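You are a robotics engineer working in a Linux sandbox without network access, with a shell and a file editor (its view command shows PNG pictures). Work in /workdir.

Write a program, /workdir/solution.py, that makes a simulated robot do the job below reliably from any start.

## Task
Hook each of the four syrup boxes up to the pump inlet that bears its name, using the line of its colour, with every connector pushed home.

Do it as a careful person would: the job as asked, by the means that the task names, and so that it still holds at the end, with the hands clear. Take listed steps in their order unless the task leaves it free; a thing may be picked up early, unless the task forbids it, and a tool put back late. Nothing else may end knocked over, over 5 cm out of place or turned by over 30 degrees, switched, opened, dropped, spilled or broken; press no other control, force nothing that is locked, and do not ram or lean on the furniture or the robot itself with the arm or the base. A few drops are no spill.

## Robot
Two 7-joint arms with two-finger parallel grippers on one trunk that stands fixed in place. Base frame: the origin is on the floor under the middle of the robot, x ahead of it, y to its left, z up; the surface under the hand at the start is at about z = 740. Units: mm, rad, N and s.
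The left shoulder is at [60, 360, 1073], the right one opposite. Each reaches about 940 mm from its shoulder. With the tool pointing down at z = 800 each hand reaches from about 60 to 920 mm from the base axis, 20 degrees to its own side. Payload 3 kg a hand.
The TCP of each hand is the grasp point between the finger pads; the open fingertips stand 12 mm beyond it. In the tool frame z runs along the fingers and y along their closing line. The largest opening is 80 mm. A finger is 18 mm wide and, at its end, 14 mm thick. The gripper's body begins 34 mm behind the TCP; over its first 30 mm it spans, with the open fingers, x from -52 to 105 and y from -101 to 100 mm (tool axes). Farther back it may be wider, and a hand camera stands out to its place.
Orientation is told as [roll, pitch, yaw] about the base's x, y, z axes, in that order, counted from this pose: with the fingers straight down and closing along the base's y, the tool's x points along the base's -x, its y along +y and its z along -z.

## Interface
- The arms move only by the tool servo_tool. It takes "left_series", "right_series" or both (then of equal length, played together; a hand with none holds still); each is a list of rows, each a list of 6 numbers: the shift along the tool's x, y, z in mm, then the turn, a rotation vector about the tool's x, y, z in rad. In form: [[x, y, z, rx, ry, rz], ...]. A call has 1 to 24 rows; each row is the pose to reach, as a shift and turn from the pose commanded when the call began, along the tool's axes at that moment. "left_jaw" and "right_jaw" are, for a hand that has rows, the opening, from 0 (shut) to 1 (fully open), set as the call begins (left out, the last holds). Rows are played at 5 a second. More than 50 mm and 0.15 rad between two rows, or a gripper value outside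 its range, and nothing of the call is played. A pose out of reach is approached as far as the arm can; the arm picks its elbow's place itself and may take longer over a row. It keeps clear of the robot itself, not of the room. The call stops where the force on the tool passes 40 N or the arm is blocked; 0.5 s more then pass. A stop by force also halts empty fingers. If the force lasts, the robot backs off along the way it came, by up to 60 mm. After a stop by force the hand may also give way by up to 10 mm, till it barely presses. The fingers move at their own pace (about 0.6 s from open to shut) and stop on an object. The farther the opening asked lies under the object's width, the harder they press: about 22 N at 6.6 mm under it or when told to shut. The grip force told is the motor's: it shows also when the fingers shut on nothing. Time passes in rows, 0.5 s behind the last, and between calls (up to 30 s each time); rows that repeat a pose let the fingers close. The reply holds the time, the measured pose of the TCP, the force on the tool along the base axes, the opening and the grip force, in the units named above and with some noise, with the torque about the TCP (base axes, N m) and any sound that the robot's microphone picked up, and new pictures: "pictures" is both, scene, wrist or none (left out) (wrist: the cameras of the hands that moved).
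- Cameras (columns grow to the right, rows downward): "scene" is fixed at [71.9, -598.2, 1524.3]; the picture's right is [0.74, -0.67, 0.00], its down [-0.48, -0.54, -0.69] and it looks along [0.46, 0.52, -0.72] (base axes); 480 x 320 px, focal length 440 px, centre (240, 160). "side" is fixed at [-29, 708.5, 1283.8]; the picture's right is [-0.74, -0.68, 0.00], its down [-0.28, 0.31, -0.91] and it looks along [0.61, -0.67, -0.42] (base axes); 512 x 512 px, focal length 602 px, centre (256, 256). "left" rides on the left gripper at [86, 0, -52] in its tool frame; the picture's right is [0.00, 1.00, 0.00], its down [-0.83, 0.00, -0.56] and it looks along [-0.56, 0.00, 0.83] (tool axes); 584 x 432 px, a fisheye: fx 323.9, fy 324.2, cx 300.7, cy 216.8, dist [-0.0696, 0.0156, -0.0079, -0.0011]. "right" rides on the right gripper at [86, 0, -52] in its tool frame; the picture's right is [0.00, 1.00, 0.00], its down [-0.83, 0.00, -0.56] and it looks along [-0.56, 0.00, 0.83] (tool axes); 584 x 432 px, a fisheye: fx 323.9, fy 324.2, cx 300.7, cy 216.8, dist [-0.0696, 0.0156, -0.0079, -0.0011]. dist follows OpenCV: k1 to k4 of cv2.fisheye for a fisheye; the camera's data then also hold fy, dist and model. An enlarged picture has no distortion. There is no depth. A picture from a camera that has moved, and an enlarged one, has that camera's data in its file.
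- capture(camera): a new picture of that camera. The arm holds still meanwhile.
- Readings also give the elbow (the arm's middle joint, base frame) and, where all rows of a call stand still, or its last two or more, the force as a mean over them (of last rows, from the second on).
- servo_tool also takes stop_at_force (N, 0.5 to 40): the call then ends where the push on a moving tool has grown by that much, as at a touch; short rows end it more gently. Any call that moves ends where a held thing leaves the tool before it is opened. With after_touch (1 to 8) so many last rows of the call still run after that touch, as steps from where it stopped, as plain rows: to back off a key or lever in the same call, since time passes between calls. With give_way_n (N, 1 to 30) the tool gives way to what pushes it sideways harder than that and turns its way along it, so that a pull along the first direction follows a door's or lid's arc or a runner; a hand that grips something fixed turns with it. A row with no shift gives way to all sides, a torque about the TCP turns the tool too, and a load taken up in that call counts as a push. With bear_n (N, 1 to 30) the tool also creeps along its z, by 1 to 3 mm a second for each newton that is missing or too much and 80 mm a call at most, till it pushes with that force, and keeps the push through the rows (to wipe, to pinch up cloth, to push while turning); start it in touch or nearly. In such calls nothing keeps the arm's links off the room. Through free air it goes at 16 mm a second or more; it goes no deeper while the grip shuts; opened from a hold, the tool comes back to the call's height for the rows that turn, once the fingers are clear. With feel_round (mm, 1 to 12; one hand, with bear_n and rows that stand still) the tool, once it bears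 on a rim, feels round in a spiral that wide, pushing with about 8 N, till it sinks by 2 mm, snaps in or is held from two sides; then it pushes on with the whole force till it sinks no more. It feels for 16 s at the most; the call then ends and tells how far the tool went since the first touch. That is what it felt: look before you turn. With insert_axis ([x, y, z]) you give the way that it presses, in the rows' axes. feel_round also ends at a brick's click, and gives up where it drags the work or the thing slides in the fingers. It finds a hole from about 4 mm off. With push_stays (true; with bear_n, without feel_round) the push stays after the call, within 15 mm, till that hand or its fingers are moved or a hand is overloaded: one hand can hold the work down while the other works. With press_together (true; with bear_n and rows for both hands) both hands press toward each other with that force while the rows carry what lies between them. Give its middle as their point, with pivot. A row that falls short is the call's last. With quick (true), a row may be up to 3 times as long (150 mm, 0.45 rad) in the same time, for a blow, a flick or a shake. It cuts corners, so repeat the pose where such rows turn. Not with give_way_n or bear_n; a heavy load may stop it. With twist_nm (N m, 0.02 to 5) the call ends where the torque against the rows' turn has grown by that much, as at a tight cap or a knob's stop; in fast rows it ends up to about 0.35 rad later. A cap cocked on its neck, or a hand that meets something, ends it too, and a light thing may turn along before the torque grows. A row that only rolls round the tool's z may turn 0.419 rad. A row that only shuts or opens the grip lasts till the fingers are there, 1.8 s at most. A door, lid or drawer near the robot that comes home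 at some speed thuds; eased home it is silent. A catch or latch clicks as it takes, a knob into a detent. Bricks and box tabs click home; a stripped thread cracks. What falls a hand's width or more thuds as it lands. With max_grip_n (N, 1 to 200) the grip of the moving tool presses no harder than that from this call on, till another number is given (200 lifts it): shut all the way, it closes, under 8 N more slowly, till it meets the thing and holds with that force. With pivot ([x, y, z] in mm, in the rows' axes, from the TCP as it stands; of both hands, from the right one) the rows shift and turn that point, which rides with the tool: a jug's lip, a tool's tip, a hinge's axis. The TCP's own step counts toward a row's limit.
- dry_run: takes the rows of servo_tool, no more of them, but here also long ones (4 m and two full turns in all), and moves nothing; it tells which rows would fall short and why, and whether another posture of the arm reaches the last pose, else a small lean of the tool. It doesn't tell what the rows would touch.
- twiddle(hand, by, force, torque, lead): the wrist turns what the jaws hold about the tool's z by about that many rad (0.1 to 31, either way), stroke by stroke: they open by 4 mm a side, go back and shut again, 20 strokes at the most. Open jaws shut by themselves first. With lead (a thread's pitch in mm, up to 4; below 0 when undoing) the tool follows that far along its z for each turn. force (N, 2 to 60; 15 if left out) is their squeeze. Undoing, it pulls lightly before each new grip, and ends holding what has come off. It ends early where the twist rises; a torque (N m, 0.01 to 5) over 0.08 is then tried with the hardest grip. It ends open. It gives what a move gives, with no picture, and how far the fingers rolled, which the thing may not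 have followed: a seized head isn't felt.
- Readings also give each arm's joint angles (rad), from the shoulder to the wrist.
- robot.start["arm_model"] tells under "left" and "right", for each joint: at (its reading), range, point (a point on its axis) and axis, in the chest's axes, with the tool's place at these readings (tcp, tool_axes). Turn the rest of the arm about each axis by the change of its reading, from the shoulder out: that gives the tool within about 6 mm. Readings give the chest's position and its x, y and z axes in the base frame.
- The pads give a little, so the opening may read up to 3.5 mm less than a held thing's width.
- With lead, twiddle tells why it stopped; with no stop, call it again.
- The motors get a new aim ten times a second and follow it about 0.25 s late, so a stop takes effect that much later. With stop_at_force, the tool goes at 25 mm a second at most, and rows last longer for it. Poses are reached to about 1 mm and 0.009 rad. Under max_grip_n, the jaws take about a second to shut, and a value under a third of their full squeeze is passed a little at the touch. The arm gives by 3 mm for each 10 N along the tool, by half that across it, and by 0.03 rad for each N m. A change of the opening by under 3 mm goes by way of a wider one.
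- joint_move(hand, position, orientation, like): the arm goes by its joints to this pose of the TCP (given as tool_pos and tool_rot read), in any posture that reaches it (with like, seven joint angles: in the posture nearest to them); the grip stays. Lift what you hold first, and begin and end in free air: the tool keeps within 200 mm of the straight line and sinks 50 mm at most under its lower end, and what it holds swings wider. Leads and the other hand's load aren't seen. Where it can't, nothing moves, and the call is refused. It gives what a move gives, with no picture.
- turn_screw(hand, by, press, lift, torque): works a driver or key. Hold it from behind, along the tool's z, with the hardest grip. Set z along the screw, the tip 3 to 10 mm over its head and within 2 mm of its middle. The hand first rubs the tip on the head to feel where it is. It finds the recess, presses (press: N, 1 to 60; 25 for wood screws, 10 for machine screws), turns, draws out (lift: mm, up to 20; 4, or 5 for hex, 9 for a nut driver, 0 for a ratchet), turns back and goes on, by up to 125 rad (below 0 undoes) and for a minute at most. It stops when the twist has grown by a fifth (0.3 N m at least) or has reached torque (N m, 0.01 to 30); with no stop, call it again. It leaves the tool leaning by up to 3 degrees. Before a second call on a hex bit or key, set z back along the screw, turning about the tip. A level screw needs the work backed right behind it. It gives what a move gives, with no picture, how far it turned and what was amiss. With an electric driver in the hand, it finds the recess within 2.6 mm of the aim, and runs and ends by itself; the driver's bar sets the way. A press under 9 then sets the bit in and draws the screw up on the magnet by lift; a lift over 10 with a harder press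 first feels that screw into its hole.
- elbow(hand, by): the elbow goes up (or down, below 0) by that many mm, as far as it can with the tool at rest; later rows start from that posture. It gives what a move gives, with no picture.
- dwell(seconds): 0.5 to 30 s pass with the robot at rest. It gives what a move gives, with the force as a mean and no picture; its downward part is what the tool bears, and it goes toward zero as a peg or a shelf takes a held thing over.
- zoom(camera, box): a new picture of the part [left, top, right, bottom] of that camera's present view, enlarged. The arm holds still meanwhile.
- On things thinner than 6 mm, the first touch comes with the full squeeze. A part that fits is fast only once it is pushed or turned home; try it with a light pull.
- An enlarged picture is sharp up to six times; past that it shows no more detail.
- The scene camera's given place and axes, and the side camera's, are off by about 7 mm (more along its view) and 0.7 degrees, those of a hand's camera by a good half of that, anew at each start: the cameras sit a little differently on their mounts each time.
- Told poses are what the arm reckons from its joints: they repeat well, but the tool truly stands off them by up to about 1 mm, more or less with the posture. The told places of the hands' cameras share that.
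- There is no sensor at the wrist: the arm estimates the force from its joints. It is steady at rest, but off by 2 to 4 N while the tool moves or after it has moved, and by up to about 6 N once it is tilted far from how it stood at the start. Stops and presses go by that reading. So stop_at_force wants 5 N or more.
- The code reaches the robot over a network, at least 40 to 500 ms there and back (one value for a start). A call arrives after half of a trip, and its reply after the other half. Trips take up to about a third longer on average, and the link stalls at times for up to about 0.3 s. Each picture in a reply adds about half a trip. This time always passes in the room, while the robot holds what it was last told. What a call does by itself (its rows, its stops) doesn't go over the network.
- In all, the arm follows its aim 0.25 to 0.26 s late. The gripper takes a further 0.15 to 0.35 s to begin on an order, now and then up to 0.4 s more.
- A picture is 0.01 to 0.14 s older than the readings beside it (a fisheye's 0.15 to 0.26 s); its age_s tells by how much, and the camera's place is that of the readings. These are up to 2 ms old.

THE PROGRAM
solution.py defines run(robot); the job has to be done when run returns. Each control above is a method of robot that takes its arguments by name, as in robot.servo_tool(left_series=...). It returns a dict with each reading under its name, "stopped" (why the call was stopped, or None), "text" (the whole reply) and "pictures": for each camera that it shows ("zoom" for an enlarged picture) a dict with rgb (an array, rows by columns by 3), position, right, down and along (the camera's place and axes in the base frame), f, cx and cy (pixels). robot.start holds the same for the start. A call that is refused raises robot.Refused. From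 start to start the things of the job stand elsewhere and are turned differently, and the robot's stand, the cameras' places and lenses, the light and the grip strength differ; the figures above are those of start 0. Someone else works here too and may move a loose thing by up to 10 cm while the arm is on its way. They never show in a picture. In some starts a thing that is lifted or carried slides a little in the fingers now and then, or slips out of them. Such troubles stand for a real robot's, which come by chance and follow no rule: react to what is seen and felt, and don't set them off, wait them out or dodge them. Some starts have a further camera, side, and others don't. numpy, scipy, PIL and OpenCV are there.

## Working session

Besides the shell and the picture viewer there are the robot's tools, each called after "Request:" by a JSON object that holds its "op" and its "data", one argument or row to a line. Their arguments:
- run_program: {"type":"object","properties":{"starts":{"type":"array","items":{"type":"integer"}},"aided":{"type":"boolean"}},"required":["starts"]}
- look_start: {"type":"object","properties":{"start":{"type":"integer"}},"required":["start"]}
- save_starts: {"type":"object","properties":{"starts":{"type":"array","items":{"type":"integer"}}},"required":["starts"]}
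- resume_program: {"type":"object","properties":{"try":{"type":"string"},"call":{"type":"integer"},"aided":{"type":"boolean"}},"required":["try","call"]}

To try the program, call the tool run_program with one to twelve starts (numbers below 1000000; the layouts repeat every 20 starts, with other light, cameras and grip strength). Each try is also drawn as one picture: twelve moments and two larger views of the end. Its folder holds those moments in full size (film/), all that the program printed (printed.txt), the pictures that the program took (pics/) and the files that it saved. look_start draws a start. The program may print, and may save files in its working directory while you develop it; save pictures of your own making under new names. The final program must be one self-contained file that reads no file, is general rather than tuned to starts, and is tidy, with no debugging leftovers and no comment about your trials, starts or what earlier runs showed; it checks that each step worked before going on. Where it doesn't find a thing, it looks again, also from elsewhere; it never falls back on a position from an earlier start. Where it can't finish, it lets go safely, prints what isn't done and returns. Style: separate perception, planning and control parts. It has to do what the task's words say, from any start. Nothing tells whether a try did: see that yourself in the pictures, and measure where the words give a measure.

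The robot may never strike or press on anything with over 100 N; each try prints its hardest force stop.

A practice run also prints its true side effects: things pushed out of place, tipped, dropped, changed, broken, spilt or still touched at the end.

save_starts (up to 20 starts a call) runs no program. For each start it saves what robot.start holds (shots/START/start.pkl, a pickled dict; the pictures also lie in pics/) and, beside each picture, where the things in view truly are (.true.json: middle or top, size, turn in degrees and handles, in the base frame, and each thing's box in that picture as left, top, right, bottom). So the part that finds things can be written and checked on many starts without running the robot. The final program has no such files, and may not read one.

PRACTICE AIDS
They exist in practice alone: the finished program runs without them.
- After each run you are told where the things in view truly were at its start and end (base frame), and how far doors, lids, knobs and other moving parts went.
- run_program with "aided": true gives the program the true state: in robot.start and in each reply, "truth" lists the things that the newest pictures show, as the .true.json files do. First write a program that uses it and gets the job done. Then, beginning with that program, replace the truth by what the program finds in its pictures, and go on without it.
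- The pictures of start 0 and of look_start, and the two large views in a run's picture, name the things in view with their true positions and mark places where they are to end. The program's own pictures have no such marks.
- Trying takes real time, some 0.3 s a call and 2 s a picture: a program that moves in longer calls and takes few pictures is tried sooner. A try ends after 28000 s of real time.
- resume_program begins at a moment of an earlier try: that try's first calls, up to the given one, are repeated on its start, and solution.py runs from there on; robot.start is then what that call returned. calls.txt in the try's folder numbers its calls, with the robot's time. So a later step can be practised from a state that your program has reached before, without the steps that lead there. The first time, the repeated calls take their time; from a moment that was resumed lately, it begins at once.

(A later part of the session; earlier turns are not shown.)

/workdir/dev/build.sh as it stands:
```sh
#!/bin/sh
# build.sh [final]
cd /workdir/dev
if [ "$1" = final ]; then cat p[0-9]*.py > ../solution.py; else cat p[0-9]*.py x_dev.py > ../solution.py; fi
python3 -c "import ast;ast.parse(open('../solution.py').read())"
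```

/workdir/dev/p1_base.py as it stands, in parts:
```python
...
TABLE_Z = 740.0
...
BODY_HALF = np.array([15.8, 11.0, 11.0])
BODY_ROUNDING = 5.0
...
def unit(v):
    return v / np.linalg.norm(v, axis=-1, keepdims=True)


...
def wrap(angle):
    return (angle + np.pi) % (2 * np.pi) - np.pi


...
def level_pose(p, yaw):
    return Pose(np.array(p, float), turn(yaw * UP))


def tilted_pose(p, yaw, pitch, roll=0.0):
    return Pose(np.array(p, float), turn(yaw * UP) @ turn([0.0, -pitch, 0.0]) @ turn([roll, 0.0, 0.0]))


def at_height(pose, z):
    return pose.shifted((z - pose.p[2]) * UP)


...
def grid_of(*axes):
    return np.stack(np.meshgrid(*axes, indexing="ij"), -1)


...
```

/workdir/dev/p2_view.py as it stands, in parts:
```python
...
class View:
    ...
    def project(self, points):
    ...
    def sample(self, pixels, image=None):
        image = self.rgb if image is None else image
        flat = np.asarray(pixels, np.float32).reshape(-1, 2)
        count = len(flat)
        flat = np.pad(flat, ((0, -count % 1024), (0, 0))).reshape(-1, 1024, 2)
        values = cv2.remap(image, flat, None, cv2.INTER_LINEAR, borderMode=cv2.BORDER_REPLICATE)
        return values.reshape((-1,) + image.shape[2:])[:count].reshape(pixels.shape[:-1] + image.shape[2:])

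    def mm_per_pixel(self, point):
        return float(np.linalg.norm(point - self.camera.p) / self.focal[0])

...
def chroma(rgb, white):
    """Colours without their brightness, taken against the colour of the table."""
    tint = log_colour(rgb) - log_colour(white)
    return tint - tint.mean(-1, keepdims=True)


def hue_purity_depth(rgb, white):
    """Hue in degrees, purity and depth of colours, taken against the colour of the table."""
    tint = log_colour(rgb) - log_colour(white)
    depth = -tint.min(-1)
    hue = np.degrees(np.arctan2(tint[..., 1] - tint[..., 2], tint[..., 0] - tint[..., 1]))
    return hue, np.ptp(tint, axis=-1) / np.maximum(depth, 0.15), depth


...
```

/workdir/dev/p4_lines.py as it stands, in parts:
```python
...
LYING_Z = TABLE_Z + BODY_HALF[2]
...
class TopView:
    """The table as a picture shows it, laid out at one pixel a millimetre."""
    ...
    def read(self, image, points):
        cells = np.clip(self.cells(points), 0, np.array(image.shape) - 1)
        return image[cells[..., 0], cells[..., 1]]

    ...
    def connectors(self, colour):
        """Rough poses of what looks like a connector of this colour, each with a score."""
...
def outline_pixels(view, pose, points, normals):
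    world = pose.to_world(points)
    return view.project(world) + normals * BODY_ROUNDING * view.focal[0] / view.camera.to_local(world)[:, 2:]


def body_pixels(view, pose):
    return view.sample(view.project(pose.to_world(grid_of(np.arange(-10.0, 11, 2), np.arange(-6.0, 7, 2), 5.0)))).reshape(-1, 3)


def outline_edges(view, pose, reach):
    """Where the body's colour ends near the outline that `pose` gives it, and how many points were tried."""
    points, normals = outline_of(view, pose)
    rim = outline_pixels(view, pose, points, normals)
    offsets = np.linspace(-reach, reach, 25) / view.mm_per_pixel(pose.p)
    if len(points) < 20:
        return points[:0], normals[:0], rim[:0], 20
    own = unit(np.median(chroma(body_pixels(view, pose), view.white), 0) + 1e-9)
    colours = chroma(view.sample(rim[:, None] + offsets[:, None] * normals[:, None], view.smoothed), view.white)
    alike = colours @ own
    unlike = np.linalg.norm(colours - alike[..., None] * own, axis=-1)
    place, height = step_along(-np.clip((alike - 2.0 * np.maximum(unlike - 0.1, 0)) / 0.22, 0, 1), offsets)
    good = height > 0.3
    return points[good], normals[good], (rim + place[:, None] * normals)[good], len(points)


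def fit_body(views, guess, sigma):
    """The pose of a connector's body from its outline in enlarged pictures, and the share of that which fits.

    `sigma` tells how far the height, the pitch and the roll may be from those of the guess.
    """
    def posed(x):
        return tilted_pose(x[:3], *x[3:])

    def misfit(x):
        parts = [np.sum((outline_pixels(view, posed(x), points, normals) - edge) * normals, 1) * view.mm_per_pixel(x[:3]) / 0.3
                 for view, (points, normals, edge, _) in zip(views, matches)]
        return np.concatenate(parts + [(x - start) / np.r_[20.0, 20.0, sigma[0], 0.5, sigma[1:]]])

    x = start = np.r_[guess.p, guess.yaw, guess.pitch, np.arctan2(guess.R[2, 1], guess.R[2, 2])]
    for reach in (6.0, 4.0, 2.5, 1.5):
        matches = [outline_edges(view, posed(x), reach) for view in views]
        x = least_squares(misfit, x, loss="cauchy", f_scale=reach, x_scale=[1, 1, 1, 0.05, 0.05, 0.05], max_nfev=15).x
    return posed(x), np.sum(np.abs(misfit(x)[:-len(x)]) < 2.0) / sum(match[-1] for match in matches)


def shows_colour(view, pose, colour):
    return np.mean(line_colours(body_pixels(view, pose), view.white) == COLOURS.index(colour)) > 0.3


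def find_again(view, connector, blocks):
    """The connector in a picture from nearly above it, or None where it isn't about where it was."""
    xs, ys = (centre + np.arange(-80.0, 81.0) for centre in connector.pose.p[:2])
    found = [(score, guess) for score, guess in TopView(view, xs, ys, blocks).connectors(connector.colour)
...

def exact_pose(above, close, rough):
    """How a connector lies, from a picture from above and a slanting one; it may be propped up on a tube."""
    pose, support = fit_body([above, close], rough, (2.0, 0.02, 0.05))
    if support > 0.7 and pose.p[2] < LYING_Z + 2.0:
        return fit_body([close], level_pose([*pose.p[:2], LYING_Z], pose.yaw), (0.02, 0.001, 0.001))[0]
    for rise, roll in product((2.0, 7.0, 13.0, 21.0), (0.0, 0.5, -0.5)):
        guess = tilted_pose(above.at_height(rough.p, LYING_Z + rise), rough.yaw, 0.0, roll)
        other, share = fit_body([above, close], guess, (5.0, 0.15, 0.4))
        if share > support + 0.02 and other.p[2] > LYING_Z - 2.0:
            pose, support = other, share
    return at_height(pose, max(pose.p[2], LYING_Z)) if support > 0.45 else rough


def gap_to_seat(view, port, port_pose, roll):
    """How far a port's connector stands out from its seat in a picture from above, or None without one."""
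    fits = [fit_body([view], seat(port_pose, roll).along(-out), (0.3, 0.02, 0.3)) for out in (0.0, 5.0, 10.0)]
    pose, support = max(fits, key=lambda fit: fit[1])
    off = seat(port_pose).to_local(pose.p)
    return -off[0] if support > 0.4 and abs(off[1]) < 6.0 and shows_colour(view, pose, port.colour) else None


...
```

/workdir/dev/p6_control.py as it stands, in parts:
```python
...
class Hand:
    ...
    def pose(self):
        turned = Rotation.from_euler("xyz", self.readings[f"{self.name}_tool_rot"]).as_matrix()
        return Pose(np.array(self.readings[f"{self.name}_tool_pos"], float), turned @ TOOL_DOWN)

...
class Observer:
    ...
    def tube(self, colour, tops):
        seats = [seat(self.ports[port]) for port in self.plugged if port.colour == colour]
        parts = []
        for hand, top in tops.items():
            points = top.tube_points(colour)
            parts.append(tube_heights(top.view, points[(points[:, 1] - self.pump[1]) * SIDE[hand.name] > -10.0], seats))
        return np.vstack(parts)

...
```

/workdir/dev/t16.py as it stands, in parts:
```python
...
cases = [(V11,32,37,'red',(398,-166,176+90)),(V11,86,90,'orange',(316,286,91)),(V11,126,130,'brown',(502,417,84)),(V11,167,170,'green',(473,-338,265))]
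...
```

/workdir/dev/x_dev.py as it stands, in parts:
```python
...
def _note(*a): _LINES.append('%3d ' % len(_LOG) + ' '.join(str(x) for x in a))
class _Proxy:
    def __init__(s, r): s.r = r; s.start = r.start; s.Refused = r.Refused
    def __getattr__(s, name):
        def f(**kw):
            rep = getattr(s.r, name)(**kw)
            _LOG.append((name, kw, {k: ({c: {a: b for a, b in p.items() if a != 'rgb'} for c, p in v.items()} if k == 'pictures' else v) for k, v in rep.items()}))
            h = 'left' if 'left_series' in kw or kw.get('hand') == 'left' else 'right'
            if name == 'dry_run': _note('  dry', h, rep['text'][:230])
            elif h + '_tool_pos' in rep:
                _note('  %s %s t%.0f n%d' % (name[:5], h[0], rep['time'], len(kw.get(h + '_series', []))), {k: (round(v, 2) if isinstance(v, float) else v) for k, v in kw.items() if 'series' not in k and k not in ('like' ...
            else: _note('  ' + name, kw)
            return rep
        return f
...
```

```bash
    def find_box(self, hand, port):
        old = self.ports[port]
        for swing in np.radians([0.0, 25.0, -25.0]):
            yaw = 0.5 * old.yaw + swing
            hand.go_looking(camera_at(at_height(old, 1020.0).p - 280.0 * heading(yaw), yaw, np.radians(14.0)))
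            view = hand.look()
            rings = [fit_ring(view, old)] + find_rings(view, old.p)
            rings = [ring for ring in rings if ring and ring.support > 0.5 and ring.port(hand.white) == port]
            if rings:
                self.ports[port] = max(rings, key=lambda ring: ring.support).pose
                break

    def loose_ends(self, colour, tops):
        """The connectors of a colour that aren't plugged in: the best of what looks like one."""
        seats = [seat(self.ports[port]) for port in self.plugged if port.colour == colour]
        found = []
        for hand, top in tops.items():
            for score, guess in top.connectors(colour):
                seated = any(np.linalg.norm(top.view.at_height(pose.p, LYING_Z) - guess.pose.p) < 22.0 for pose in seats)
                if (guess.pose.p[1] - self.pump[1]) * SIDE[hand.name] > -10.0 and not seated:
                    known = [c for c in self.confirmed if c.colour == colour and apart(c.pose, guess.pose) < 6.0]
                    doubts = sum(c.colour == colour and apart(c.pose, guess.pose) < 12.0 for c in self.doubted)
                    found.append((score + 0.5 * bool(known) - 0.4 * doubts, known[-1] if known else guess))
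        ends = []
        for score, guess in sorted(found, key=lambda entry: -entry[0]):
            if score > LEAST_SCORE and len(ends) < 2 - len(seats) and all(apart(end.pose, guess.pose) > 20.0 for end in ends):
                ends.append(guess)
        return ends

    def tube(self, colour, tops):
        seats = [seat(self.ports[port]) for port in self.plugged if port.colour == colour]
        parts = []
        for hand, top in tops.items():
            points = top.tube_points(colour)
            parts.append(tube_heights(top.view, points[(points[:, 1] - self.pump[1]) * SIDE[hand.name] > -10.0], seats))
        return np.vstack(parts)

    def scene(self, lookout):
        """What lies where now; each hand looks at its own half of the table."""
        for hand in self.hands:
            self.park(hand, lookout)
        views = {hand: hand.look() for hand in self.hands}
        self.check_boxes(views)
        xs, ys = self.pump[0] + np.arange(-380.0, 100.0), self.pump[1] + np.arange(-370.0, 370.0)
        tops = {hand: TopView(view, xs, ys + 300.0 * SIDE[hand.name], blocks_of(self.ports)) for hand, view in views.items()}
        loose = [end for colour in COLOURS for end in self.loose_ends(colour, tops)]
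        if self.area is None:
            places = np.array([c.pose.p[:2] for c in loose] + [pose.p[:2] for pose in self.ports.values()])
            self.area = np.array([places.min(0) - [0.0, 60.0], places.max(0) + [0.0, 60.0]])
        return Scene(dict(self.ports), set(self.plugged), loose, {colour: self.tube(colour, tops) for colour in COLOURS}, self.area)

    def confirm(self, hand, connector, yaw):
        """Looks at a connector from right above; gives the picture and the connector as that shows it."""
        hand.go_looking(camera_at(at_height(connector.pose, 1040.0).p - 50.0 * heading(yaw), yaw, 0.0))
        view = hand.look_closely(connector.pose.p, 75.0)
        found = find_again(view, connector, blocks_of(self.ports))
        self.confirmed = [c for c in self.confirmed if apart(c.pose, connector.pose) > 15.0]
        if not found:
            self.doubted.append(connector)
            raise Setback(f"the {connector.colour} connector is not where it was")
        if apart(found.pose, connector.pose) > 8.0 or abs(wrap(found.pose.yaw - connector.pose.yaw)) > 0.3:
            self.confirmed.append(found)
            raise Setback(f"the {connector.colour} connector lies otherwise than it seemed to")
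        return view, found

    def gap(self, hand, port, roll):
        """How far a port's connector stands out from its seat, or None where it has none."""
        face = self.ports[port]
        for aside in (0.0, 70.0):
            place = at_height(face.along(-25.0), 1100.0).shifted(aside * np.sign(self.pump[1] - face.p[1]) * face.R[:, 1]).p
            hand.go_looking(camera_at(place, 0.5 * face.yaw, np.radians(-8.0)))
            gap = gap_to_seat(hand.look_closely(seat(face).p, 50.0), port, face, roll)
            if gap is not None:
                return gap
        return None


class Job:
    """Looks, picks the best action that a hand can reach, does it, and so on till all is plugged."""

    def __init__(self, robot):
        readings = dict(robot.start)
        self.hands = [Hand(robot, name, readings) for name in HANDS]
        self.observer, self.planner = Observer(self.hands), Planner()

    def run(self):
        self.observer.survey()
        if len(self.observer.ports) == len(PORTS):
            for _ in range(MOST_ACTIONS):
                if self.finished() or not self.act():
                    break
        for hand in self.hands:
            self.observer.stand_by(hand)
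        for port in PORTS:
            if port not in self.observer.plugged:
                print(f"Not done: the {SYRUPS[port.colour]} line is not in its {port.kind} port.")

    def finished(self):
        """Once all is plugged, looks whether every connector still sits home."""
        if len(self.observer.plugged) < len(PORTS):
            return False
        for hand in self.hands:
            self.observer.park(hand)
        for hand in self.hands:
            for port in sorted(PORTS, key=lambda port: self.observer.ports[port].p[1]):
                if self.observer.nearest_hand(self.observer.ports[port].p) is hand:
                    self.check_seated(hand, port)
            self.observer.park(hand)
        return len(self.observer.plugged) == len(PORTS)

    def act(self):
        """Does one action; looks from further places if it finds none. False if there is none at all."""
        for lookout in Observer.LOOKOUTS:
            scene = self.observer.scene(lookout)
            hand, action = self.choose(scene)
            if action:
                try:
                    {Plug: self.plug, Shift: self.shift, Drag: self.drag, Nudge: self.nudge}[type(action)](hand, scene, action)
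                    self.planner.note(action, worked=True)
                except Setback as setback:
                    print(f"Trying again: {setback}.")
                    self.planner.note(action, worked=False)
                hand.rise()
                return True
        return False

    def choose(self, scene):
        for action in self.planner.actions(scene):
            path = action.way(scene)
            path = [at_height(path[0], CLEAR_Z)] + path + [at_height(path[-1], CLEAR_Z)]
            first = self.observer.nearest_hand(path[0].p)
            for hand in sorted(self.hands, key=lambda hand: hand is not first):
                if hand.reaches(path):
                    return hand, action
        return None, None

    def hover(self, hand, scene, action, opening):
        """Brings the hand over a connector and finds exactly how that lies."""
        above, rough = self.observer.confirm(hand, action.connector, facing(action.connector.pose @ action.grasp))
        pick = rough.pose @ action.grasp
        if solids(scene, action.connector).clearance([pick], hand_shape(opening))[0] < 0.0:
            self.observer.confirmed.append(rough)
            raise Setback(f"the hand has no room at the {rough.colour} connector")
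        hand.follow([at_height(pick, CLEAR_Z)])
        hand.follow([pick.shifted(80.0 * UP)], guard=15.0, rest=3)
        return exact_pose(above, hand.look_closely(rough.pose.p, 42.0), rough.pose)

    @staticmethod
    def lay_down(hand, obstacles, goal, shape):
        """Carries what the hand holds to a pose on the table, or failing that lowers it where it is."""
        heights = goal.p[2] + np.array([32.0, 55.0, 80.0])
        heights = np.maximum(heights, min(hand.pose.p[2], heights[-1]))
        try:
            hand.follow(carry_route(obstacles, hand.pose, goal.shifted(10.0 * UP), shape, heights), guard=15.0)
        finally:
            if hand.width > 3.0:
                hand.creep((goal.p[2] + 0.5 - hand.pose.p[2]) * UP, 1.5, 7.0)

    def shift(self, hand, scene, action):
        grasp, lying = action.grasp, self.hover(hand, scene, action, PINCH_OPENING)
        pick = tilted_pose(lying.p, lying.yaw, np.clip(lying.pitch, -0.2, 0.2)) @ grasp
        hand.follow([pick.shifted(20.0 * UP)], guard=12.0, opening=PINCH_OPENING)
        hand.settle(pick.shifted(9.0 * UP))
        hand.creep(-9.0 * UP, 1.5, 7.0)
        try:
            if not 27.0 < hand.grip(0.0) < 34.0:
                raise Setback(f"the fingers missed the {action.connector.colour} connector")
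            held = pinch_grasp(np.sign(facing(grasp)) * np.pi / 2, lean_of(grasp))
            self.lay_down(hand, solids(scene, action.connector), action.goal @ held, hand_shape(32.0, held))
        finally:
            hand.grip(PINCH_OPENING)

    def drag(self, hand, scene, action):
        hand.follow([at_height(action.pick, CLEAR_Z)], opening=TUBE_OPENING)
        hand.follow([action.pick.shifted(30.0 * UP)], guard=15.0)
        hand.settle(action.pick.shifted(12.0 * UP))
        hand.creep(-12.0 * UP, 1.5, 7.0)
        try:
            if not 2.0 < hand.grip(0.0) < 9.0:
                raise Setback(f"the fingers missed the {action.connector.colour} tube")
            self.lay_down(hand, solids(scene), action.goal, hand_shape(8.0))
        finally:
            hand.grip(TUBE_OPENING)

    def nudge(self, hand, scene, action):
        start, end = action.way(scene)
        hand.follow([at_height(start, CLEAR_Z)], opening=0.0)
        hand.follow([start], guard=15.0)
        hand.creep(end.p - start.p + 4.0 * unit(end.p - start.p), 2.0, 34.0)
        hand.follow([start])
        hand.rise()
        self.observer.find_box(hand, action.box)

    def plug(self, hand, scene, action):
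        grasp = self.take_by_collar(hand, scene, action)
        try:
            self.carry_to_port(hand, scene, action, grasp)
            self.push_home(hand, seat(self.observer.ports[action.port], action.roll), grasp)
        except Setback:
            if hand.width > 3.0:
                goals = resting_places(scene, action.connector, grasp, {}) or [action.connector.pose]
                with suppress(Setback):
                    self.lay_down(hand, solids(scene, action.connector), goals[0] @ grasp, hand_shape(12.0, grasp))
            raise
        finally:
            self.release_collar(hand, grasp)
        self.observer.plugged[action.port] = action.roll
        self.check_seated(hand, action.port)

    def take_by_collar(self, hand, scene, action):
        """Shuts the fingers on the collar, up against the body; gives the tool's pose in the connector's frame."""
        lying = as_taken(self.hover(hand, scene, action, COLLAR_OPENING), lean_of(action.grasp))
        behind = above_table(lying.along(-5.0) @ action.grasp, hand_shape(COLLAR_OPENING))
        hand.follow([behind.shifted(30.0 * UP)], guard=12.0, opening=COLLAR_OPENING)
        hand.settle(behind.shifted(22.0 * UP))
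        hand.settle(behind, guard=8.0)
        hand.grip(15.0)
        hand.creep(6.5 * heading(lying.yaw), 1.5, 8.0)
        if not 7.5 < hand.grip(0.0) < 11.5:
            self.release_collar(hand, action.grasp)
            raise Setback(f"the fingers missed the {action.connector.colour} connector's collar")
        return Pose(np.r_[action.grasp.p[:2], lying.to_local(hand.pose.p)[2]], action.grasp.R)

    @staticmethod
    def release_collar(hand, grasp):
        hand.grip(COLLAR_OPENING)
        held = hand.pose @ grasp.inverse()
        with suppress(Setback):
            hand.follow([held.along(-3.0) @ grasp, held.along(-5.0).shifted(30.0 * held.R[:, 2]) @ grasp], step=8.0, guard=15.0)
        hand.rise()

    def carry_to_port(self, hand, scene, action, grasp):
        """Brings the connector before its port, and takes the port's place from close by."""
        face = scene.ports[action.port]
        view_from = viewing_pose(seat(face, action.roll), grasp)
        route = carry_route(solids(scene, action.connector), hand.pose, view_from, hand_shape(12.0, grasp), view_from.p[2:])
        hand.follow(route, guard=15.0, rest=3)
        if hand.width < 7.5:
            raise Setback(f"the {action.connector.colour} connector slipped")
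        ring = fit_ring(hand.look_closely(face.p, 45.0), face, yaw_sigma=0.005)
        if not ring or apart(ring.pose, face) > 8.0:
            raise Setback("the port is not where it was")
        self.observer.ports[action.port] = ring.pose

    @staticmethod
    def push_home(hand, seated, grasp):
        """Feels the spigot into the port and pushes till it clicks; draws it out again if it doesn't."""
        axis, home = seated.R[:, 0], seated @ grasp
        spigot = SPIGOT_END - BODY_HALF[0]
        hand.follow([home.shifted(-(spigot + 12.0) * axis)], guard=12.0)
        hand.settle(home.shifted(-(spigot + 4.0) * axis))
        hand.sounds = ""
        hand.feel_in(axis)
        for limit in (12.0, 14.0, 16.0):
            missing = (home.p - hand.pose.p) @ axis
            if "snap" not in hand.sounds and missing < spigot - 6.0:
                hand.creep((max(missing, 0.0) + 3.5) * axis, 0.6, limit)
        if "snap" not in hand.sounds:
            hand.creep(((home.p - hand.pose.p) @ axis - spigot - 12.0) * axis, 2.0)
            raise Setback("the connector didn't click home")

    def check_seated(self, hand, port):
        """Looks at a plugged port from above, and presses its connector home again if that stands out."""
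        roll = self.observer.plugged[port]
        gap = self.observer.gap(hand, port, roll)
        if gap is None:
            print(f"Trying again: the {port.colour} connector is not in its {port.kind} port.")
            del self.observer.plugged[port]


def run(robot):
    Job(robot).run()
EOF
sed -i 's/^from dataclasses import/from contextlib import suppress\nfrom dataclasses import/' p1_base.py
python3 - <<'EOF'
s=open('/workdir/dev/x_dev.py').read()
s=s.replace("(Connector, Plug, Shift, Nudge)","(Connector, Plug, Shift, Nudge, Drag)")
s=s.replace("(Job, 'hover_and_locate'), (None, 'fit_connector'))","(Job, 'drag'), (Job, 'hover'), (Job, 'take_by_collar'), (Observer, 'gap'), (None, 'find_again'), (None, 'fit_body'))")
s=s.replace("_trace(None, 'fit_mount'); _trace(Job, 'push_home', lambda a: _fmt(a[2]))","""_trace(None, 'fit_mount')
_ph = Job.push_home
def _push_home(hand, seated, grasp): _note('push_home', _fmt(seated), 'tool', _fmt(seated @ grasp)); return _ph(hand, seated, grasp)
Job.push_home = staticmethod(_push_home)""")
s=s.replace("if isinstance(x, Pose): return 'P(%.1f %.1f %.1f y%.1f p%.1f)' % (*x.p, np.degrees(x.yaw), np.degrees(np.arcsin(x.R[2, 0])))","if isinstance(x, Pose): return 'P(%.1f %.1f %.1f y%.1f p%.1f r%.0f)' % (*x.p, np.degrees(x.yaw), np.degrees(x.pitch), np.degrees(np.arctan2(x.R[2, 1], x.R[2, 2])))")
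s=s.replace("'; '.join(c.colour + ' ' + _fmt(c.pose) for c in x.loose)","'; '.join('%s %.0f %.0f y%.0f' % (c.colour, *c.pose.p[:2], np.degrees(c.pose.yaw)) for c in x.loose)")
s=s.replace("_note('real %.0f s' % (_time.time() - t0))","_note('real %.0f s, cpu %.0f s' % (_time.time() - t0, _time.process_time()))")
open('/workdir/dev/x_dev.py','w').write(s)
EOF
cat > t19.py <<'EOF'
from t16 import *
import t_common
good=[cases[k] for k in (0,1,2,3,4,5,6,7,9,10)]
for V,a,b,col,(x,y,yaw) in good:
    g = level_pose([x,y,751],np.radians(yaw)); t=time.time()
    f = find_again(V[a], Connector(col,g), [])
    e = exact_pose(V[a],V[b],f.pose) if f else None
    print(col, f and g.to_local(f.pose.p), f and '%.1f'%np.degrees(wrap(f.pose.yaw-g.yaw)), e and g.to_local(e.p), e and np.degrees([wrap(e.yaw-g.yaw),e.pitch,np.arctan2(e.R[2,1],e.R[2,2])]), '%.1fs'%(time.time()-t))
EOF
python3 t19.py; ./build.sh; python3 -m pyflakes ../solution.py 2>&1 | head
```

```text
red [-1.24  0.01  0.  ] -0.5 [-3.15 -0.36  0.01] [-0.44  0.01 -0.  ] 0.2s
orange [-1.48  1.32  0.  ] -0.1 [-0.94  1.25  0.  ] [  1.42  12.29 -11.26] 1.3s
brown [-1.25  1.83  0.  ] 0.1 [-1.34  2.66  2.32] [-0.26 -0.26  5.5 ] 1.1s
green [0.38 0.37 0.  ] -0.4 [ 0.16 -0.02  0.01] [-0.24 -0.   -0.02] 0.1s
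green [-0.83  1.61  0.  ] 0.4 [-0.39  1.   -0.  ] [ 0.44  0.01 -0.  ] 0.2s
orange [-1.86 -0.09  0.  ] -0.4 [-1.61 -0.17  0.53] [-1.35  6.08 -9.98] 1.1s
red [0.4  2.23 0.  ] -0.7 [0.33 0.47 4.45] [  1.93  -6.53 -26.73] 1.2s
brown None None None None 0.1s
red [-5.45  1.32  0.  ] -5.5 [-4.97  0.63  0.  ] [-6.05  0.01  0.  ] 0.2s
orange [-3.42  0.86  0.  ] 1.9 [-4.03  0.83  0.  ] [ 2.11 -0.34 -7.93] 1.0s
python3.13: No module named pyflakes
```

```bash
cd /workdir/dev; cat > t20.py <<'EOF'
from t16 import *
V,a,b,col,(x,y,yaw)=cases[7]
g = level_pose([x,y,751],np.radians(yaw)); v=V[a]
xs, ys = (c + np.arange(-80.0, 81.0) for c in g.p[:2])
T=TopView(v,xs,ys,[])
print([(s,c.pose.p) for s,c in T.connectors(col)], v.white)
pal=np.array([[0,200,0],[120,70,20],[220,0,0],[255,160,0],[255,255,255]],np.uint8)
rgb=v.sample(v.project(T.points)).astype(np.uint8)
print(rgb[80,80], hue_purity_depth(rgb[80,80], rgb[60,80]), rgb[60,80])
cv2.imwrite('/workdir/view/a.png',cv2.resize(np.hstack([rgb,pal[T.colours]]),None,fx=3,fy=3,interpolation=0)[...,::-1])
EOF
python3 t20.py
```

```text
[(np.float64(2.482142850756645), array([493., 220., 751.]))] [196.37 193.82 170.18]
[124 110 101] (np.float32(-26.350487), np.float32(0.384602), np.float32(0.29626608)) [150 150 130]
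```

View /workdir/view/a.png

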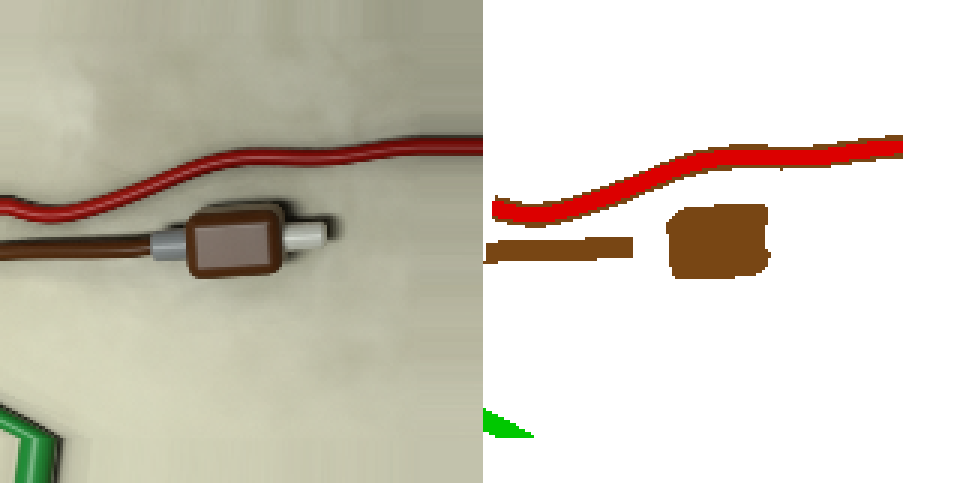

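```bash
cd /workdir/dev; python3 - <<'EOF'
s=open('p4_lines.py').read()
s=s.replace("grid_of(np.arange(-10.0, 11, 2), np.arange(-6.0, 7, 2), 5.0)","grid_of(np.arange(-13.0, 14, 2), np.arange(-9.0, 10, 2), 4.0)")
s=s.replace("    own = unit(np.median(chroma(body_pixels(view, pose), view.white), 0) + 1e-9)\n","    inside = chroma(body_pixels(view, pose), view.white)\n    own = unit(np.linalg.norm(inside, axis=1) @ inside + 1e-9)\n")
s=s.replace("np.maximum(unlike - 0.1, 0)","np.maximum(unlike - 0.15, 0)")
a=s.index("def fit_body"); b=s.index("def shows_colour")
s=s[:a]+'''def fit_body(views, guess, sigma):
    """The pose of a connector's body from its outline in enlarged pictures, and the share of that which fits.

    `sigma` tells how far the height, the pitch and the roll may be from those of the guess. The first
    of two pictures may be off sideways by a little.
    """
    def posed(x, view=None):
        return tilted_pose(x[:3] + np.r_[x[6:], 0.0] * (view is views[0] and len(views) > 1), *x[3:6])

    def misfit(x):
        parts = [np.sum((outline_pixels(view, posed(x, view), points, normals) - edge) * normals, 1)
                 * view.mm_per_pixel(x[:3]) / 0.3 for view, (points, normals, edge, _) in zip(views, matches)]
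        return np.concatenate(parts + [(x - start) / np.r_[20.0, 20.0, sigma[0], 0.5, sigma[1:], 0.25, 0.25]])

    x = start = np.r_[guess.p, guess.yaw, guess.pitch, np.arctan2(guess.R[2, 1], guess.R[2, 2]), 0.0, 0.0]
    for reach in (6.0, 4.0, 2.5, 1.5):
        matches = [outline_edges(view, posed(x, view), reach) for view in views]
        x = least_squares(misfit, x, loss="cauchy", f_scale=reach, x_scale=[1, 1, 1, 0.05, 0.05, 0.05, 1, 1], max_nfev=15).x
    return posed(x), np.sum(np.abs(misfit(x)[:-len(x)]) < 2.0) / sum(match[-1] for match in matches)


def resting_height(pose):
    """The height at which a body so turned touches the table."""
    return TABLE_Z + BODY_ROUNDING + np.abs(pose.R[2]) @ (BODY_HALF - BODY_ROUNDING)


'''+s[b:]
a=s.index("def exact_pose"); b=s.index("def gap_to_seat")
s=s[:a]+'''def exact_pose(above, close, rough):
    """How a connector lies, from a picture from above and a slanting one; it may be propped up on a tube."""
    pose, support = fit_body([above, close], rough, (0.7, 0.005, 0.02))
    if support > 0.5 and pose.p[2] < LYING_Z + 2.0:
        pose, support = level_pose([*pose.p[:2], LYING_Z], pose.yaw), support + 0.1
    for rise, roll in product((2.0, 7.0, 13.0, 21.0), (0.0, 0.5, -0.5)) if support < 0.9 else ():
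        guess = tilted_pose(above.at_height(rough.p, LYING_Z + rise), rough.yaw, 0.0, roll)
        other, share = fit_body([above, close], guess, (5.0, 0.1, 0.4))
        if share > support and other.p[2] > resting_height(other) - 1.5:
            pose, support = other, share
    return at_height(pose, max(pose.p[2], resting_height(pose))) if support > 0.45 else rough


'''+s[b:]
open('p4_lines.py','w').write(s)
EOF
python3 t19.py; ./build.sh
```

```text
red [-1.31 -0.01  0.  ] -0.5 [-5.05 -0.63  2.48] [-1.14  5.51 -4.34] 1.9s
orange [-1.47  1.32  0.  ] -0.1 [-6.37  2.51  3.43] [-0.29 10.04  7.01] 1.9s
brown [-1.25  1.84  0.  ] 0.1 [-0.97  2.47  2.3 ] [-0.13 -0.11  5.81] 0.2s
green [0.39 0.29 0.  ] -0.3 [ 0.02 -1.89  3.19] [-0.28 -0.11 -2.17] 0.1s
green [-0.82  1.64  0.  ] 0.7 [-1.21  0.96  0.  ] [-0.25  0.    0.  ] 0.2s
orange [-1.83 -0.08  0.  ] -0.4 [-1.6  -0.42  0.  ] [-1.12  0.    0.  ] 1.8s
red [0.4  2.22 0.  ] -0.7 [-0.58 -4.29 10.79] [ -1.35  -0.13 -25.46] 1.9s
brown [-1.37  0.7   0.  ] 0.2 [-1.65  0.91  0.  ] [0.2 0.  0. ] 0.2s
red [-5.44  1.32  0.  ] -5.5 [-5.99  1.04  0.  ] [-4.98  0.    0.  ] 0.1s
orange [-3.43  0.87  0.  ] 1.9 [-4.38 -3.47  5.81] [ 2.04 -0.03 -5.32] 0.2s
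```

```bash
cd /workdir/dev; python3 - <<'EOF'
s=open('x_dev.py').read()
s=s.replace("            else: _note('  ' + name, kw)\n","""            else: _note('  ' + name, kw, _true(rep) if name == 'zoom' else '')
""")
s=s.replace("class _Proxy:","""def _true(rep):
    try:
        pic = rep['pictures']['zoom']; out = []
        for t in rep.get('truth') or []:
            if 'connector' in t['name']:
                c = np.array(t['centre']); d = c - pic['position']; z = d @ pic['along']
                u, v = pic['cx'] + pic['f'] * (d @ pic['right']) / z, pic['cy'] + pic['f'] * (d @ pic['down']) / z
                out.append((np.hypot(u - 292, v - 292), 'TRUE %s %s y%.0f' % (t['name'].split()[0], c, np.degrees(wrap(np.radians(t['yaw'] + 90))))))
        return min(out)[1] if out else ''
    except Exception as e: return repr(e) + str(rep.get('truth'))[:200]
class _Proxy:""")
s=s.replace(", (None, 'fit_body'))",")")
open('x_dev.py','w').write(s)
EOF
./build.sh
```

```text
(no output)
```

Request:
{"op": "run_program", "data": {
  "starts": [11,0,2,8],
  "aided": true
}}

```text
start 11: the program ran to its end; ended at 1637 s after 911 calls; force stops 0; side effects: none; picture: runs/013_start11/film.png
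truly, at the start (base frame, mm): orange syrup line middle [324.0, -9.0, 744.0]; orange connector middle [316.0, 286.0, 751.0], turned 1.0 degrees; orange connector middle [328.0, -304.0, 751.0], turned -179.0 degrees; red syrup line middle [423.0, 128.0, 744.0]; red connector middle [444.0, 422.0, 751.0], turned -5.0 degrees; red connector middle [398.0, -166.0, 751.0], turned 176.0 degrees; brown syrup line middle [473.0, 123.0, 744.0]; brown connector middle [502.0, 417.0, 751.0], turned -6.0 degrees; brown connector middle [440.0, -170.0, 751.0], turned 174.0 degrees; green syrup line middle [502.0, -45.0, 744.0]; green connector middle [527.0, 249.0, 751.0], turned -5.0 degrees; green connector middle [473.0, -338.0, 751.0], turned 175.0 degrees; orange syrup box middle [670.0, -192.0, 835.0], turned -90.0 degrees; tea syrup box middle [660.0, -331.0, 835.0], turned -93.0 degrees; lime syrup box middle [670.0, 258.0, 835.0], turned -90.0 degrees; cola syrup box middle [653.0, 395.0, 835.0], turned -82.0 degrees
truly, at the end (base frame, mm): orange syrup line middle [245.0, -62.0, 738.0]; orange connector middle [323.0, 186.0, 751.0], turned -36.0 degrees; orange connector middle [373.0, -279.0, 751.0], turned -125.0 degrees; red syrup line middle [439.0, 183.0, 763.0]; red connector middle [554.0, 381.0, 790.0], turned -82.0 degrees; red connector middle [569.0, 63.0, 790.0], turned -90.0 degrees; brown syrup line middle [453.0, -115.0, 764.0]; brown connector middle [569.0, 3.0, 790.0], turned -91.0 degrees; brown connector middle [560.0, -325.0, 790.0], turned -94.0 degrees; green syrup line middle [437.0, 85.0, 759.0]; green connector middle [570.0, 258.0, 791.0], turned -90.0 degrees; green connector middle [569.0, -57.0, 790.0], turned -90.0 degrees;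 cola syrup box middle [653.0, 395.0, 835.0], turned -82.0 degrees; tea syrup box middle [660.0, -331.0, 835.0], turned -93.0 degrees; lime syrup box middle [670.0, 258.0, 835.0], turned -90.0 degrees; orange syrup box middle [670.0, -192.0, 835.0], turned -90.0 degrees
Trying again: the fingers missed the orange connector's collar.
Trying again: the port is not where it was.
Trying again: the right hand fell short.
Trying again: the fingers missed the orange connector's collar.
Trying again: the fingers missed the orange connector's collar.
Trying again: the fingers missed the orange connector.
Trying again: the fingers missed the orange connector's collar.
Trying again: the fingers missed the orange connector's collar.
Trying again: the fingers missed the red connector's collar.
Trying again: the fingers missed the red connector's collar.
Trying again: the fingers missed the red connector's collar.
Trying again: the fingers missed the red connector's collar.
Trying again: the fingers missed the red connector's collar.
Trying again: the fingers missed the orange connector's collar.
Trying again: the fingers missed the red connector's collar.
Trying again: the right hand fell short.
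Trying again: the fingers missed the orange connector's collar.
Trying again: the fingers missed the orange connector's collar.
Not done: the orange line is not in its pump port.
Not done: the orange line is not in its box port.

start 0: the program ran to its end; ended at 1304 s after 673 calls; force stops 0; side effects: none; picture: runs/013_start0/film.png
truly, at the start (base frame, mm): orange syrup line middle [431.0, -97.0, 744.0]; orange connector middle [382.0, 194.0, 751.0], turned 10.0 degrees; orange connector middle [481.0, -388.0, 751.0], turned -171.0 degrees; red syrup line middle [490.0, 58.0, 747.0]; red connector middle [462.0, 351.0, 751.0], turned 1.0 degrees; red connector middle [542.0, -232.0, 755.0], turned -169.0 degrees; brown syrup line middle [515.0, -73.0, 744.0]; brown connector middle [493.0, 222.0, 751.0], turned 4.0 degrees; brown connector middle [532.0, -367.0, 751.0], turned -176.0 degrees; green syrup line middle [589.0, 108.0, 744.0]; green connector middle [603.0, 402.0, 751.0], turned -3.0 degrees; green connector middle [570.0, -187.0, 751.0], turned 177.0 degrees; lime syrup box middle [725.0, 188.0, 835.0], turned -80.0 degrees; cola syrup box middle [763.0, 360.0, 835.0], turned -88.0 degrees; orange syrup box middle [723.0, -213.0, 835.0], turned -91.0 degrees; tea syrup box middle [756.0, -361.0, 835.0], turned -88.0 degrees
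truly, at the end (base frame, mm): orange syrup line middle [465.0, -73.0, 754.0]; orange connector middle [669.0, 73.0, 790.0], turned -89.0 degrees; orange connector middle [444.0, -332.0, 751.0], turned -158.0 degrees; red syrup line middle [536.0, 175.0, 765.0]; red connector middle [663.0, 357.0, 790.0], turned -88.0 degrees; red connector middle [670.0, 13.0, 790.0], turned -90.0 degrees; brown syrup line middle [527.0, -199.0, 760.0]; brown connector middle [669.0, -47.0, 790.0], turned -90.0 degrees; brown connector middle [656.0, -365.0, 789.0], turned -87.0 degrees; green syrup line middle [510.0, 39.0, 758.0]; green connector middle [626.0, 171.0, 790.0], turned -81.0 degrees; green connector middle [670.0, -107.0, 790.0], turned -90.0 degrees; tea syrup box middle [756.0, -361.0, 835.0], turned -88.0 degrees; cola syrup box middle [763.0, 360.0, 835.0], turned -88.0 degrees; orange syrup box middle [723.0, -213.0, 835.0], turned -91.0 degrees; lime syrup box middle [725.0, 188.0, 835.0], turned -80.0 degrees
Trying again: the fingers missed the orange connector's collar.
Trying again: the fingers missed the red connector.
Trying again: the fingers missed the orange connector's collar.
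Trying again: the fingers missed the orange connector's collar.
Trying again: the fingers missed the orange connector's collar.
Trying again: the fingers missed the orange connector's collar.
Trying again: the fingers missed the orange connector's collar.
Trying again: the fingers missed the orange connector's collar.
Trying again: the fingers missed the orange connector's collar.
Not done: the orange line is not in its box port.

start 2: the program ran to its end; ended at 1727 s after 935 calls; force stops 2, the hardest at 40 N; side effects: none; picture: runs/013_start2/film.png
truly, at the start (base frame, mm): orange syrup line middle [370.0, 41.0, 744.0]; orange connector middle [422.0, 331.0, 751.0], turned -10.0 degrees; orange connector middle [320.0, -250.0, 751.0], turned 170.0 degrees; red syrup line middle [369.0, -96.0, 746.0]; red connector middle [364.0, 199.0, 751.0], turned 0.0 degrees; red connector middle [366.0, -391.0, 751.0], turned -180.0 degrees; brown syrup line middle [446.0, -153.0, 746.0]; brown connector middle [431.0, 140.0, 751.0], turned 3.0 degrees; brown connector middle [468.0, -445.0, 751.0], turned -178.0 degrees; green syrup line middle [452.0, -109.0, 746.0]; green connector middle [502.0, 180.0, 751.0], turned -9.0 degrees; green connector middle [409.0, -399.0, 751.0], turned 171.0 degrees; lime syrup box middle [638.0, 165.0, 835.0], turned -88.0 degrees; orange syrup box middle [616.0, -266.0, 835.0], turned -103.0 degrees; tea syrup box middle [643.0, -468.0, 835.0], turned -124.0 degrees; cola syrup box middle [640.0, 309.0, 835.0], turned -83.0 degrees
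truly, at the end (base frame, mm): orange syrup line middle [405.0, 148.0, 746.0]; orange connector middle [464.0, 438.0, 751.0], turned -12.0 degrees; orange connector middle [345.0, -142.0, 751.0], turned 169.0 degrees; red syrup line middle [422.0, 121.0, 763.0]; red connector middle [540.0, 298.0, 790.0], turned -83.0 degrees; red connector middle [570.0, -37.0, 790.0], turned -90.0 degrees; brown syrup line middle [429.0, -228.0, 762.0]; brown connector middle [570.0, -97.0, 790.0], turned -89.0 degrees; brown connector middle [560.0, -413.0, 790.0], turned -124.0 degrees; green syrup line middle [423.0, -18.0, 760.0]; green connector middle [537.0, 161.0, 790.0], turned -88.0 degrees; green connector middle [569.0, -157.0, 790.0], turned -91.0 degrees; cola syrup box middle [640.0, 309.0, 835.0], turned -83.0 degrees; orange syrup box middle [616.0, -266.0, 835.0], turned -103.0 degrees; tea syrup box middle [643.0, -468.0, 835.0], turned -124.0 degrees; lime syrup box middle [638.0, 165.0, 835.0], turned -88.0 degrees
Trying again: the fingers missed the orange connector's collar.
Trying again: the connector didn't click home.
Trying again: the fingers missed the orange connector's collar.
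Trying again: the fingers missed the orange connector's collar.
Trying again: the fingers missed the orange connector's collar.
Trying again: the fingers missed the orange connector's collar.
Trying again: the fingers missed the orange connector's collar.
Trying again: the left hand fell short.
Trying again: the right hand fell short.
Trying again: the fingers missed the orange connector.
Trying again: the fingers missed the orange connector's collar.
Trying again: the fingers missed the orange connector's collar.
Trying again: the fingers missed the orange connector's collar.
Trying again: the fingers missed the orange connector's collar.
Trying again: the fingers missed the orange connector.
Trying again: the fingers missed the orange connector's collar.
Trying again: the fingers missed the orange connector's collar.
Trying again: the fingers missed the orange connector's collar.
Trying again: the fingers missed the orange connector's collar.
Trying again: the fingers missed the orange connector's collar.
Trying again: the fingers missed the orange connector's collar.
Trying again: the fingers missed the orange connector's collar.
Trying again: the fingers missed the orange connector's collar.
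Trying again: the orange connector lies otherwise than it seemed to.
Not done: the orange line is not in its pump port.
Not done: the orange line is not in its box port.

start 8: the program ran to its end; ended at 1691 s after 872 calls; force stops 0; side effects: none; picture: runs/013_start8/film.png
truly, at the start (base frame, mm): orange syrup line middle [463.0, -157.0, 746.0]; orange connector middle [425.0, 129.0, 751.0], turned 21.0 degrees; orange connector middle [451.0, -450.0, 751.0], turned 177.0 degrees; red syrup line middle [390.0, -68.0, 744.0]; red connector middle [403.0, 226.0, 751.0], turned -3.0 degrees; red connector middle [372.0, -363.0, 751.0], turned 177.0 degrees; brown syrup line middle [485.0, 24.0, 746.0]; brown connector middle [456.0, 314.0, 751.0], turned 15.0 degrees; brown connector middle [532.0, -265.0, 751.0], turned -163.0 degrees; green syrup line middle [578.0, -71.0, 744.0]; green connector middle [560.0, 224.0, 751.0], turned 3.0 degrees; green connector middle [593.0, -365.0, 751.0], turned -177.0 degrees; orange syrup box middle [679.0, -234.0, 835.0], turned -92.0 degrees; lime syrup box middle [679.0, 186.0, 835.0], turned -90.0 degrees; tea syrup box middle [719.0, -379.0, 835.0], turned -87.0 degrees; cola syrup box middle [715.0, 355.0, 835.0], turned -89.0 degrees
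truly, at the end (base frame, mm): orange syrup line middle [436.0, -200.0, 747.0]; orange connector middle [457.0, 91.0, 751.0], turned -10.0 degrees; orange connector middle [424.0, -491.0, 751.0], turned -173.0 degrees; red syrup line middle [485.0, 167.0, 763.0]; red connector middle [614.0, 351.0, 790.0], turned -87.0 degrees; red connector middle [619.0, 14.0, 789.0], turned -90.0 degrees; brown syrup line middle [488.0, -224.0, 761.0]; brown connector middle [620.0, -47.0, 790.0], turned -89.0 degrees; brown connector middle [619.0, -384.0, 790.0], turned -87.0 degrees; green syrup line middle [469.0, 2.0, 751.0]; green connector middle [507.0, 247.0, 751.0], turned -5.0 degrees; green connector middle [619.0, -107.0, 790.0], turned -90.0 degrees; cola syrup box middle [715.0, 355.0, 835.0], turned -89.0 degrees; tea syrup box middle [719.0, -379.0, 835.0], turned -87.0 degrees; orange syrup box middle [679.0, -234.0, 835.0], turned -92.0 degrees; lime syrup box middle [679.0, 186.0, 835.0], turned -90.0 degrees
Trying again: the fingers missed the orange connector's collar.
Trying again: the connector didn't click home.
Trying again: the fingers missed the orange connector's collar.
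Trying again: the fingers missed the orange connector's collar.
Trying again: the fingers missed the orange connector.
Trying again: the fingers missed the red connector's collar.
Trying again: the fingers missed the orange connector's collar.
Trying again: the fingers missed the orange connector's collar.
Trying again: the fingers missed the orange connector.
Trying again: the fingers missed the orange connector's collar.
Trying again: the fingers missed the orange connector's collar.
Trying again: the right hand fell short.
Trying again: the fingers missed the orange connector's collar.
Trying again: the fingers missed the orange connector's collar.
Trying again: the fingers missed the orange connector's collar.
Trying again: the left hand was stopped in row 3 (left hand): the force on the tool changed by as much as was asked.
Trying again: the fingers missed the orange connector's collar.
Trying again: the fingers missed the orange connector's collar.
Not done: the orange line is not in its pump port.
Not done: the lime line is not in its box port.
Not done: the orange line is not in its box port.
```

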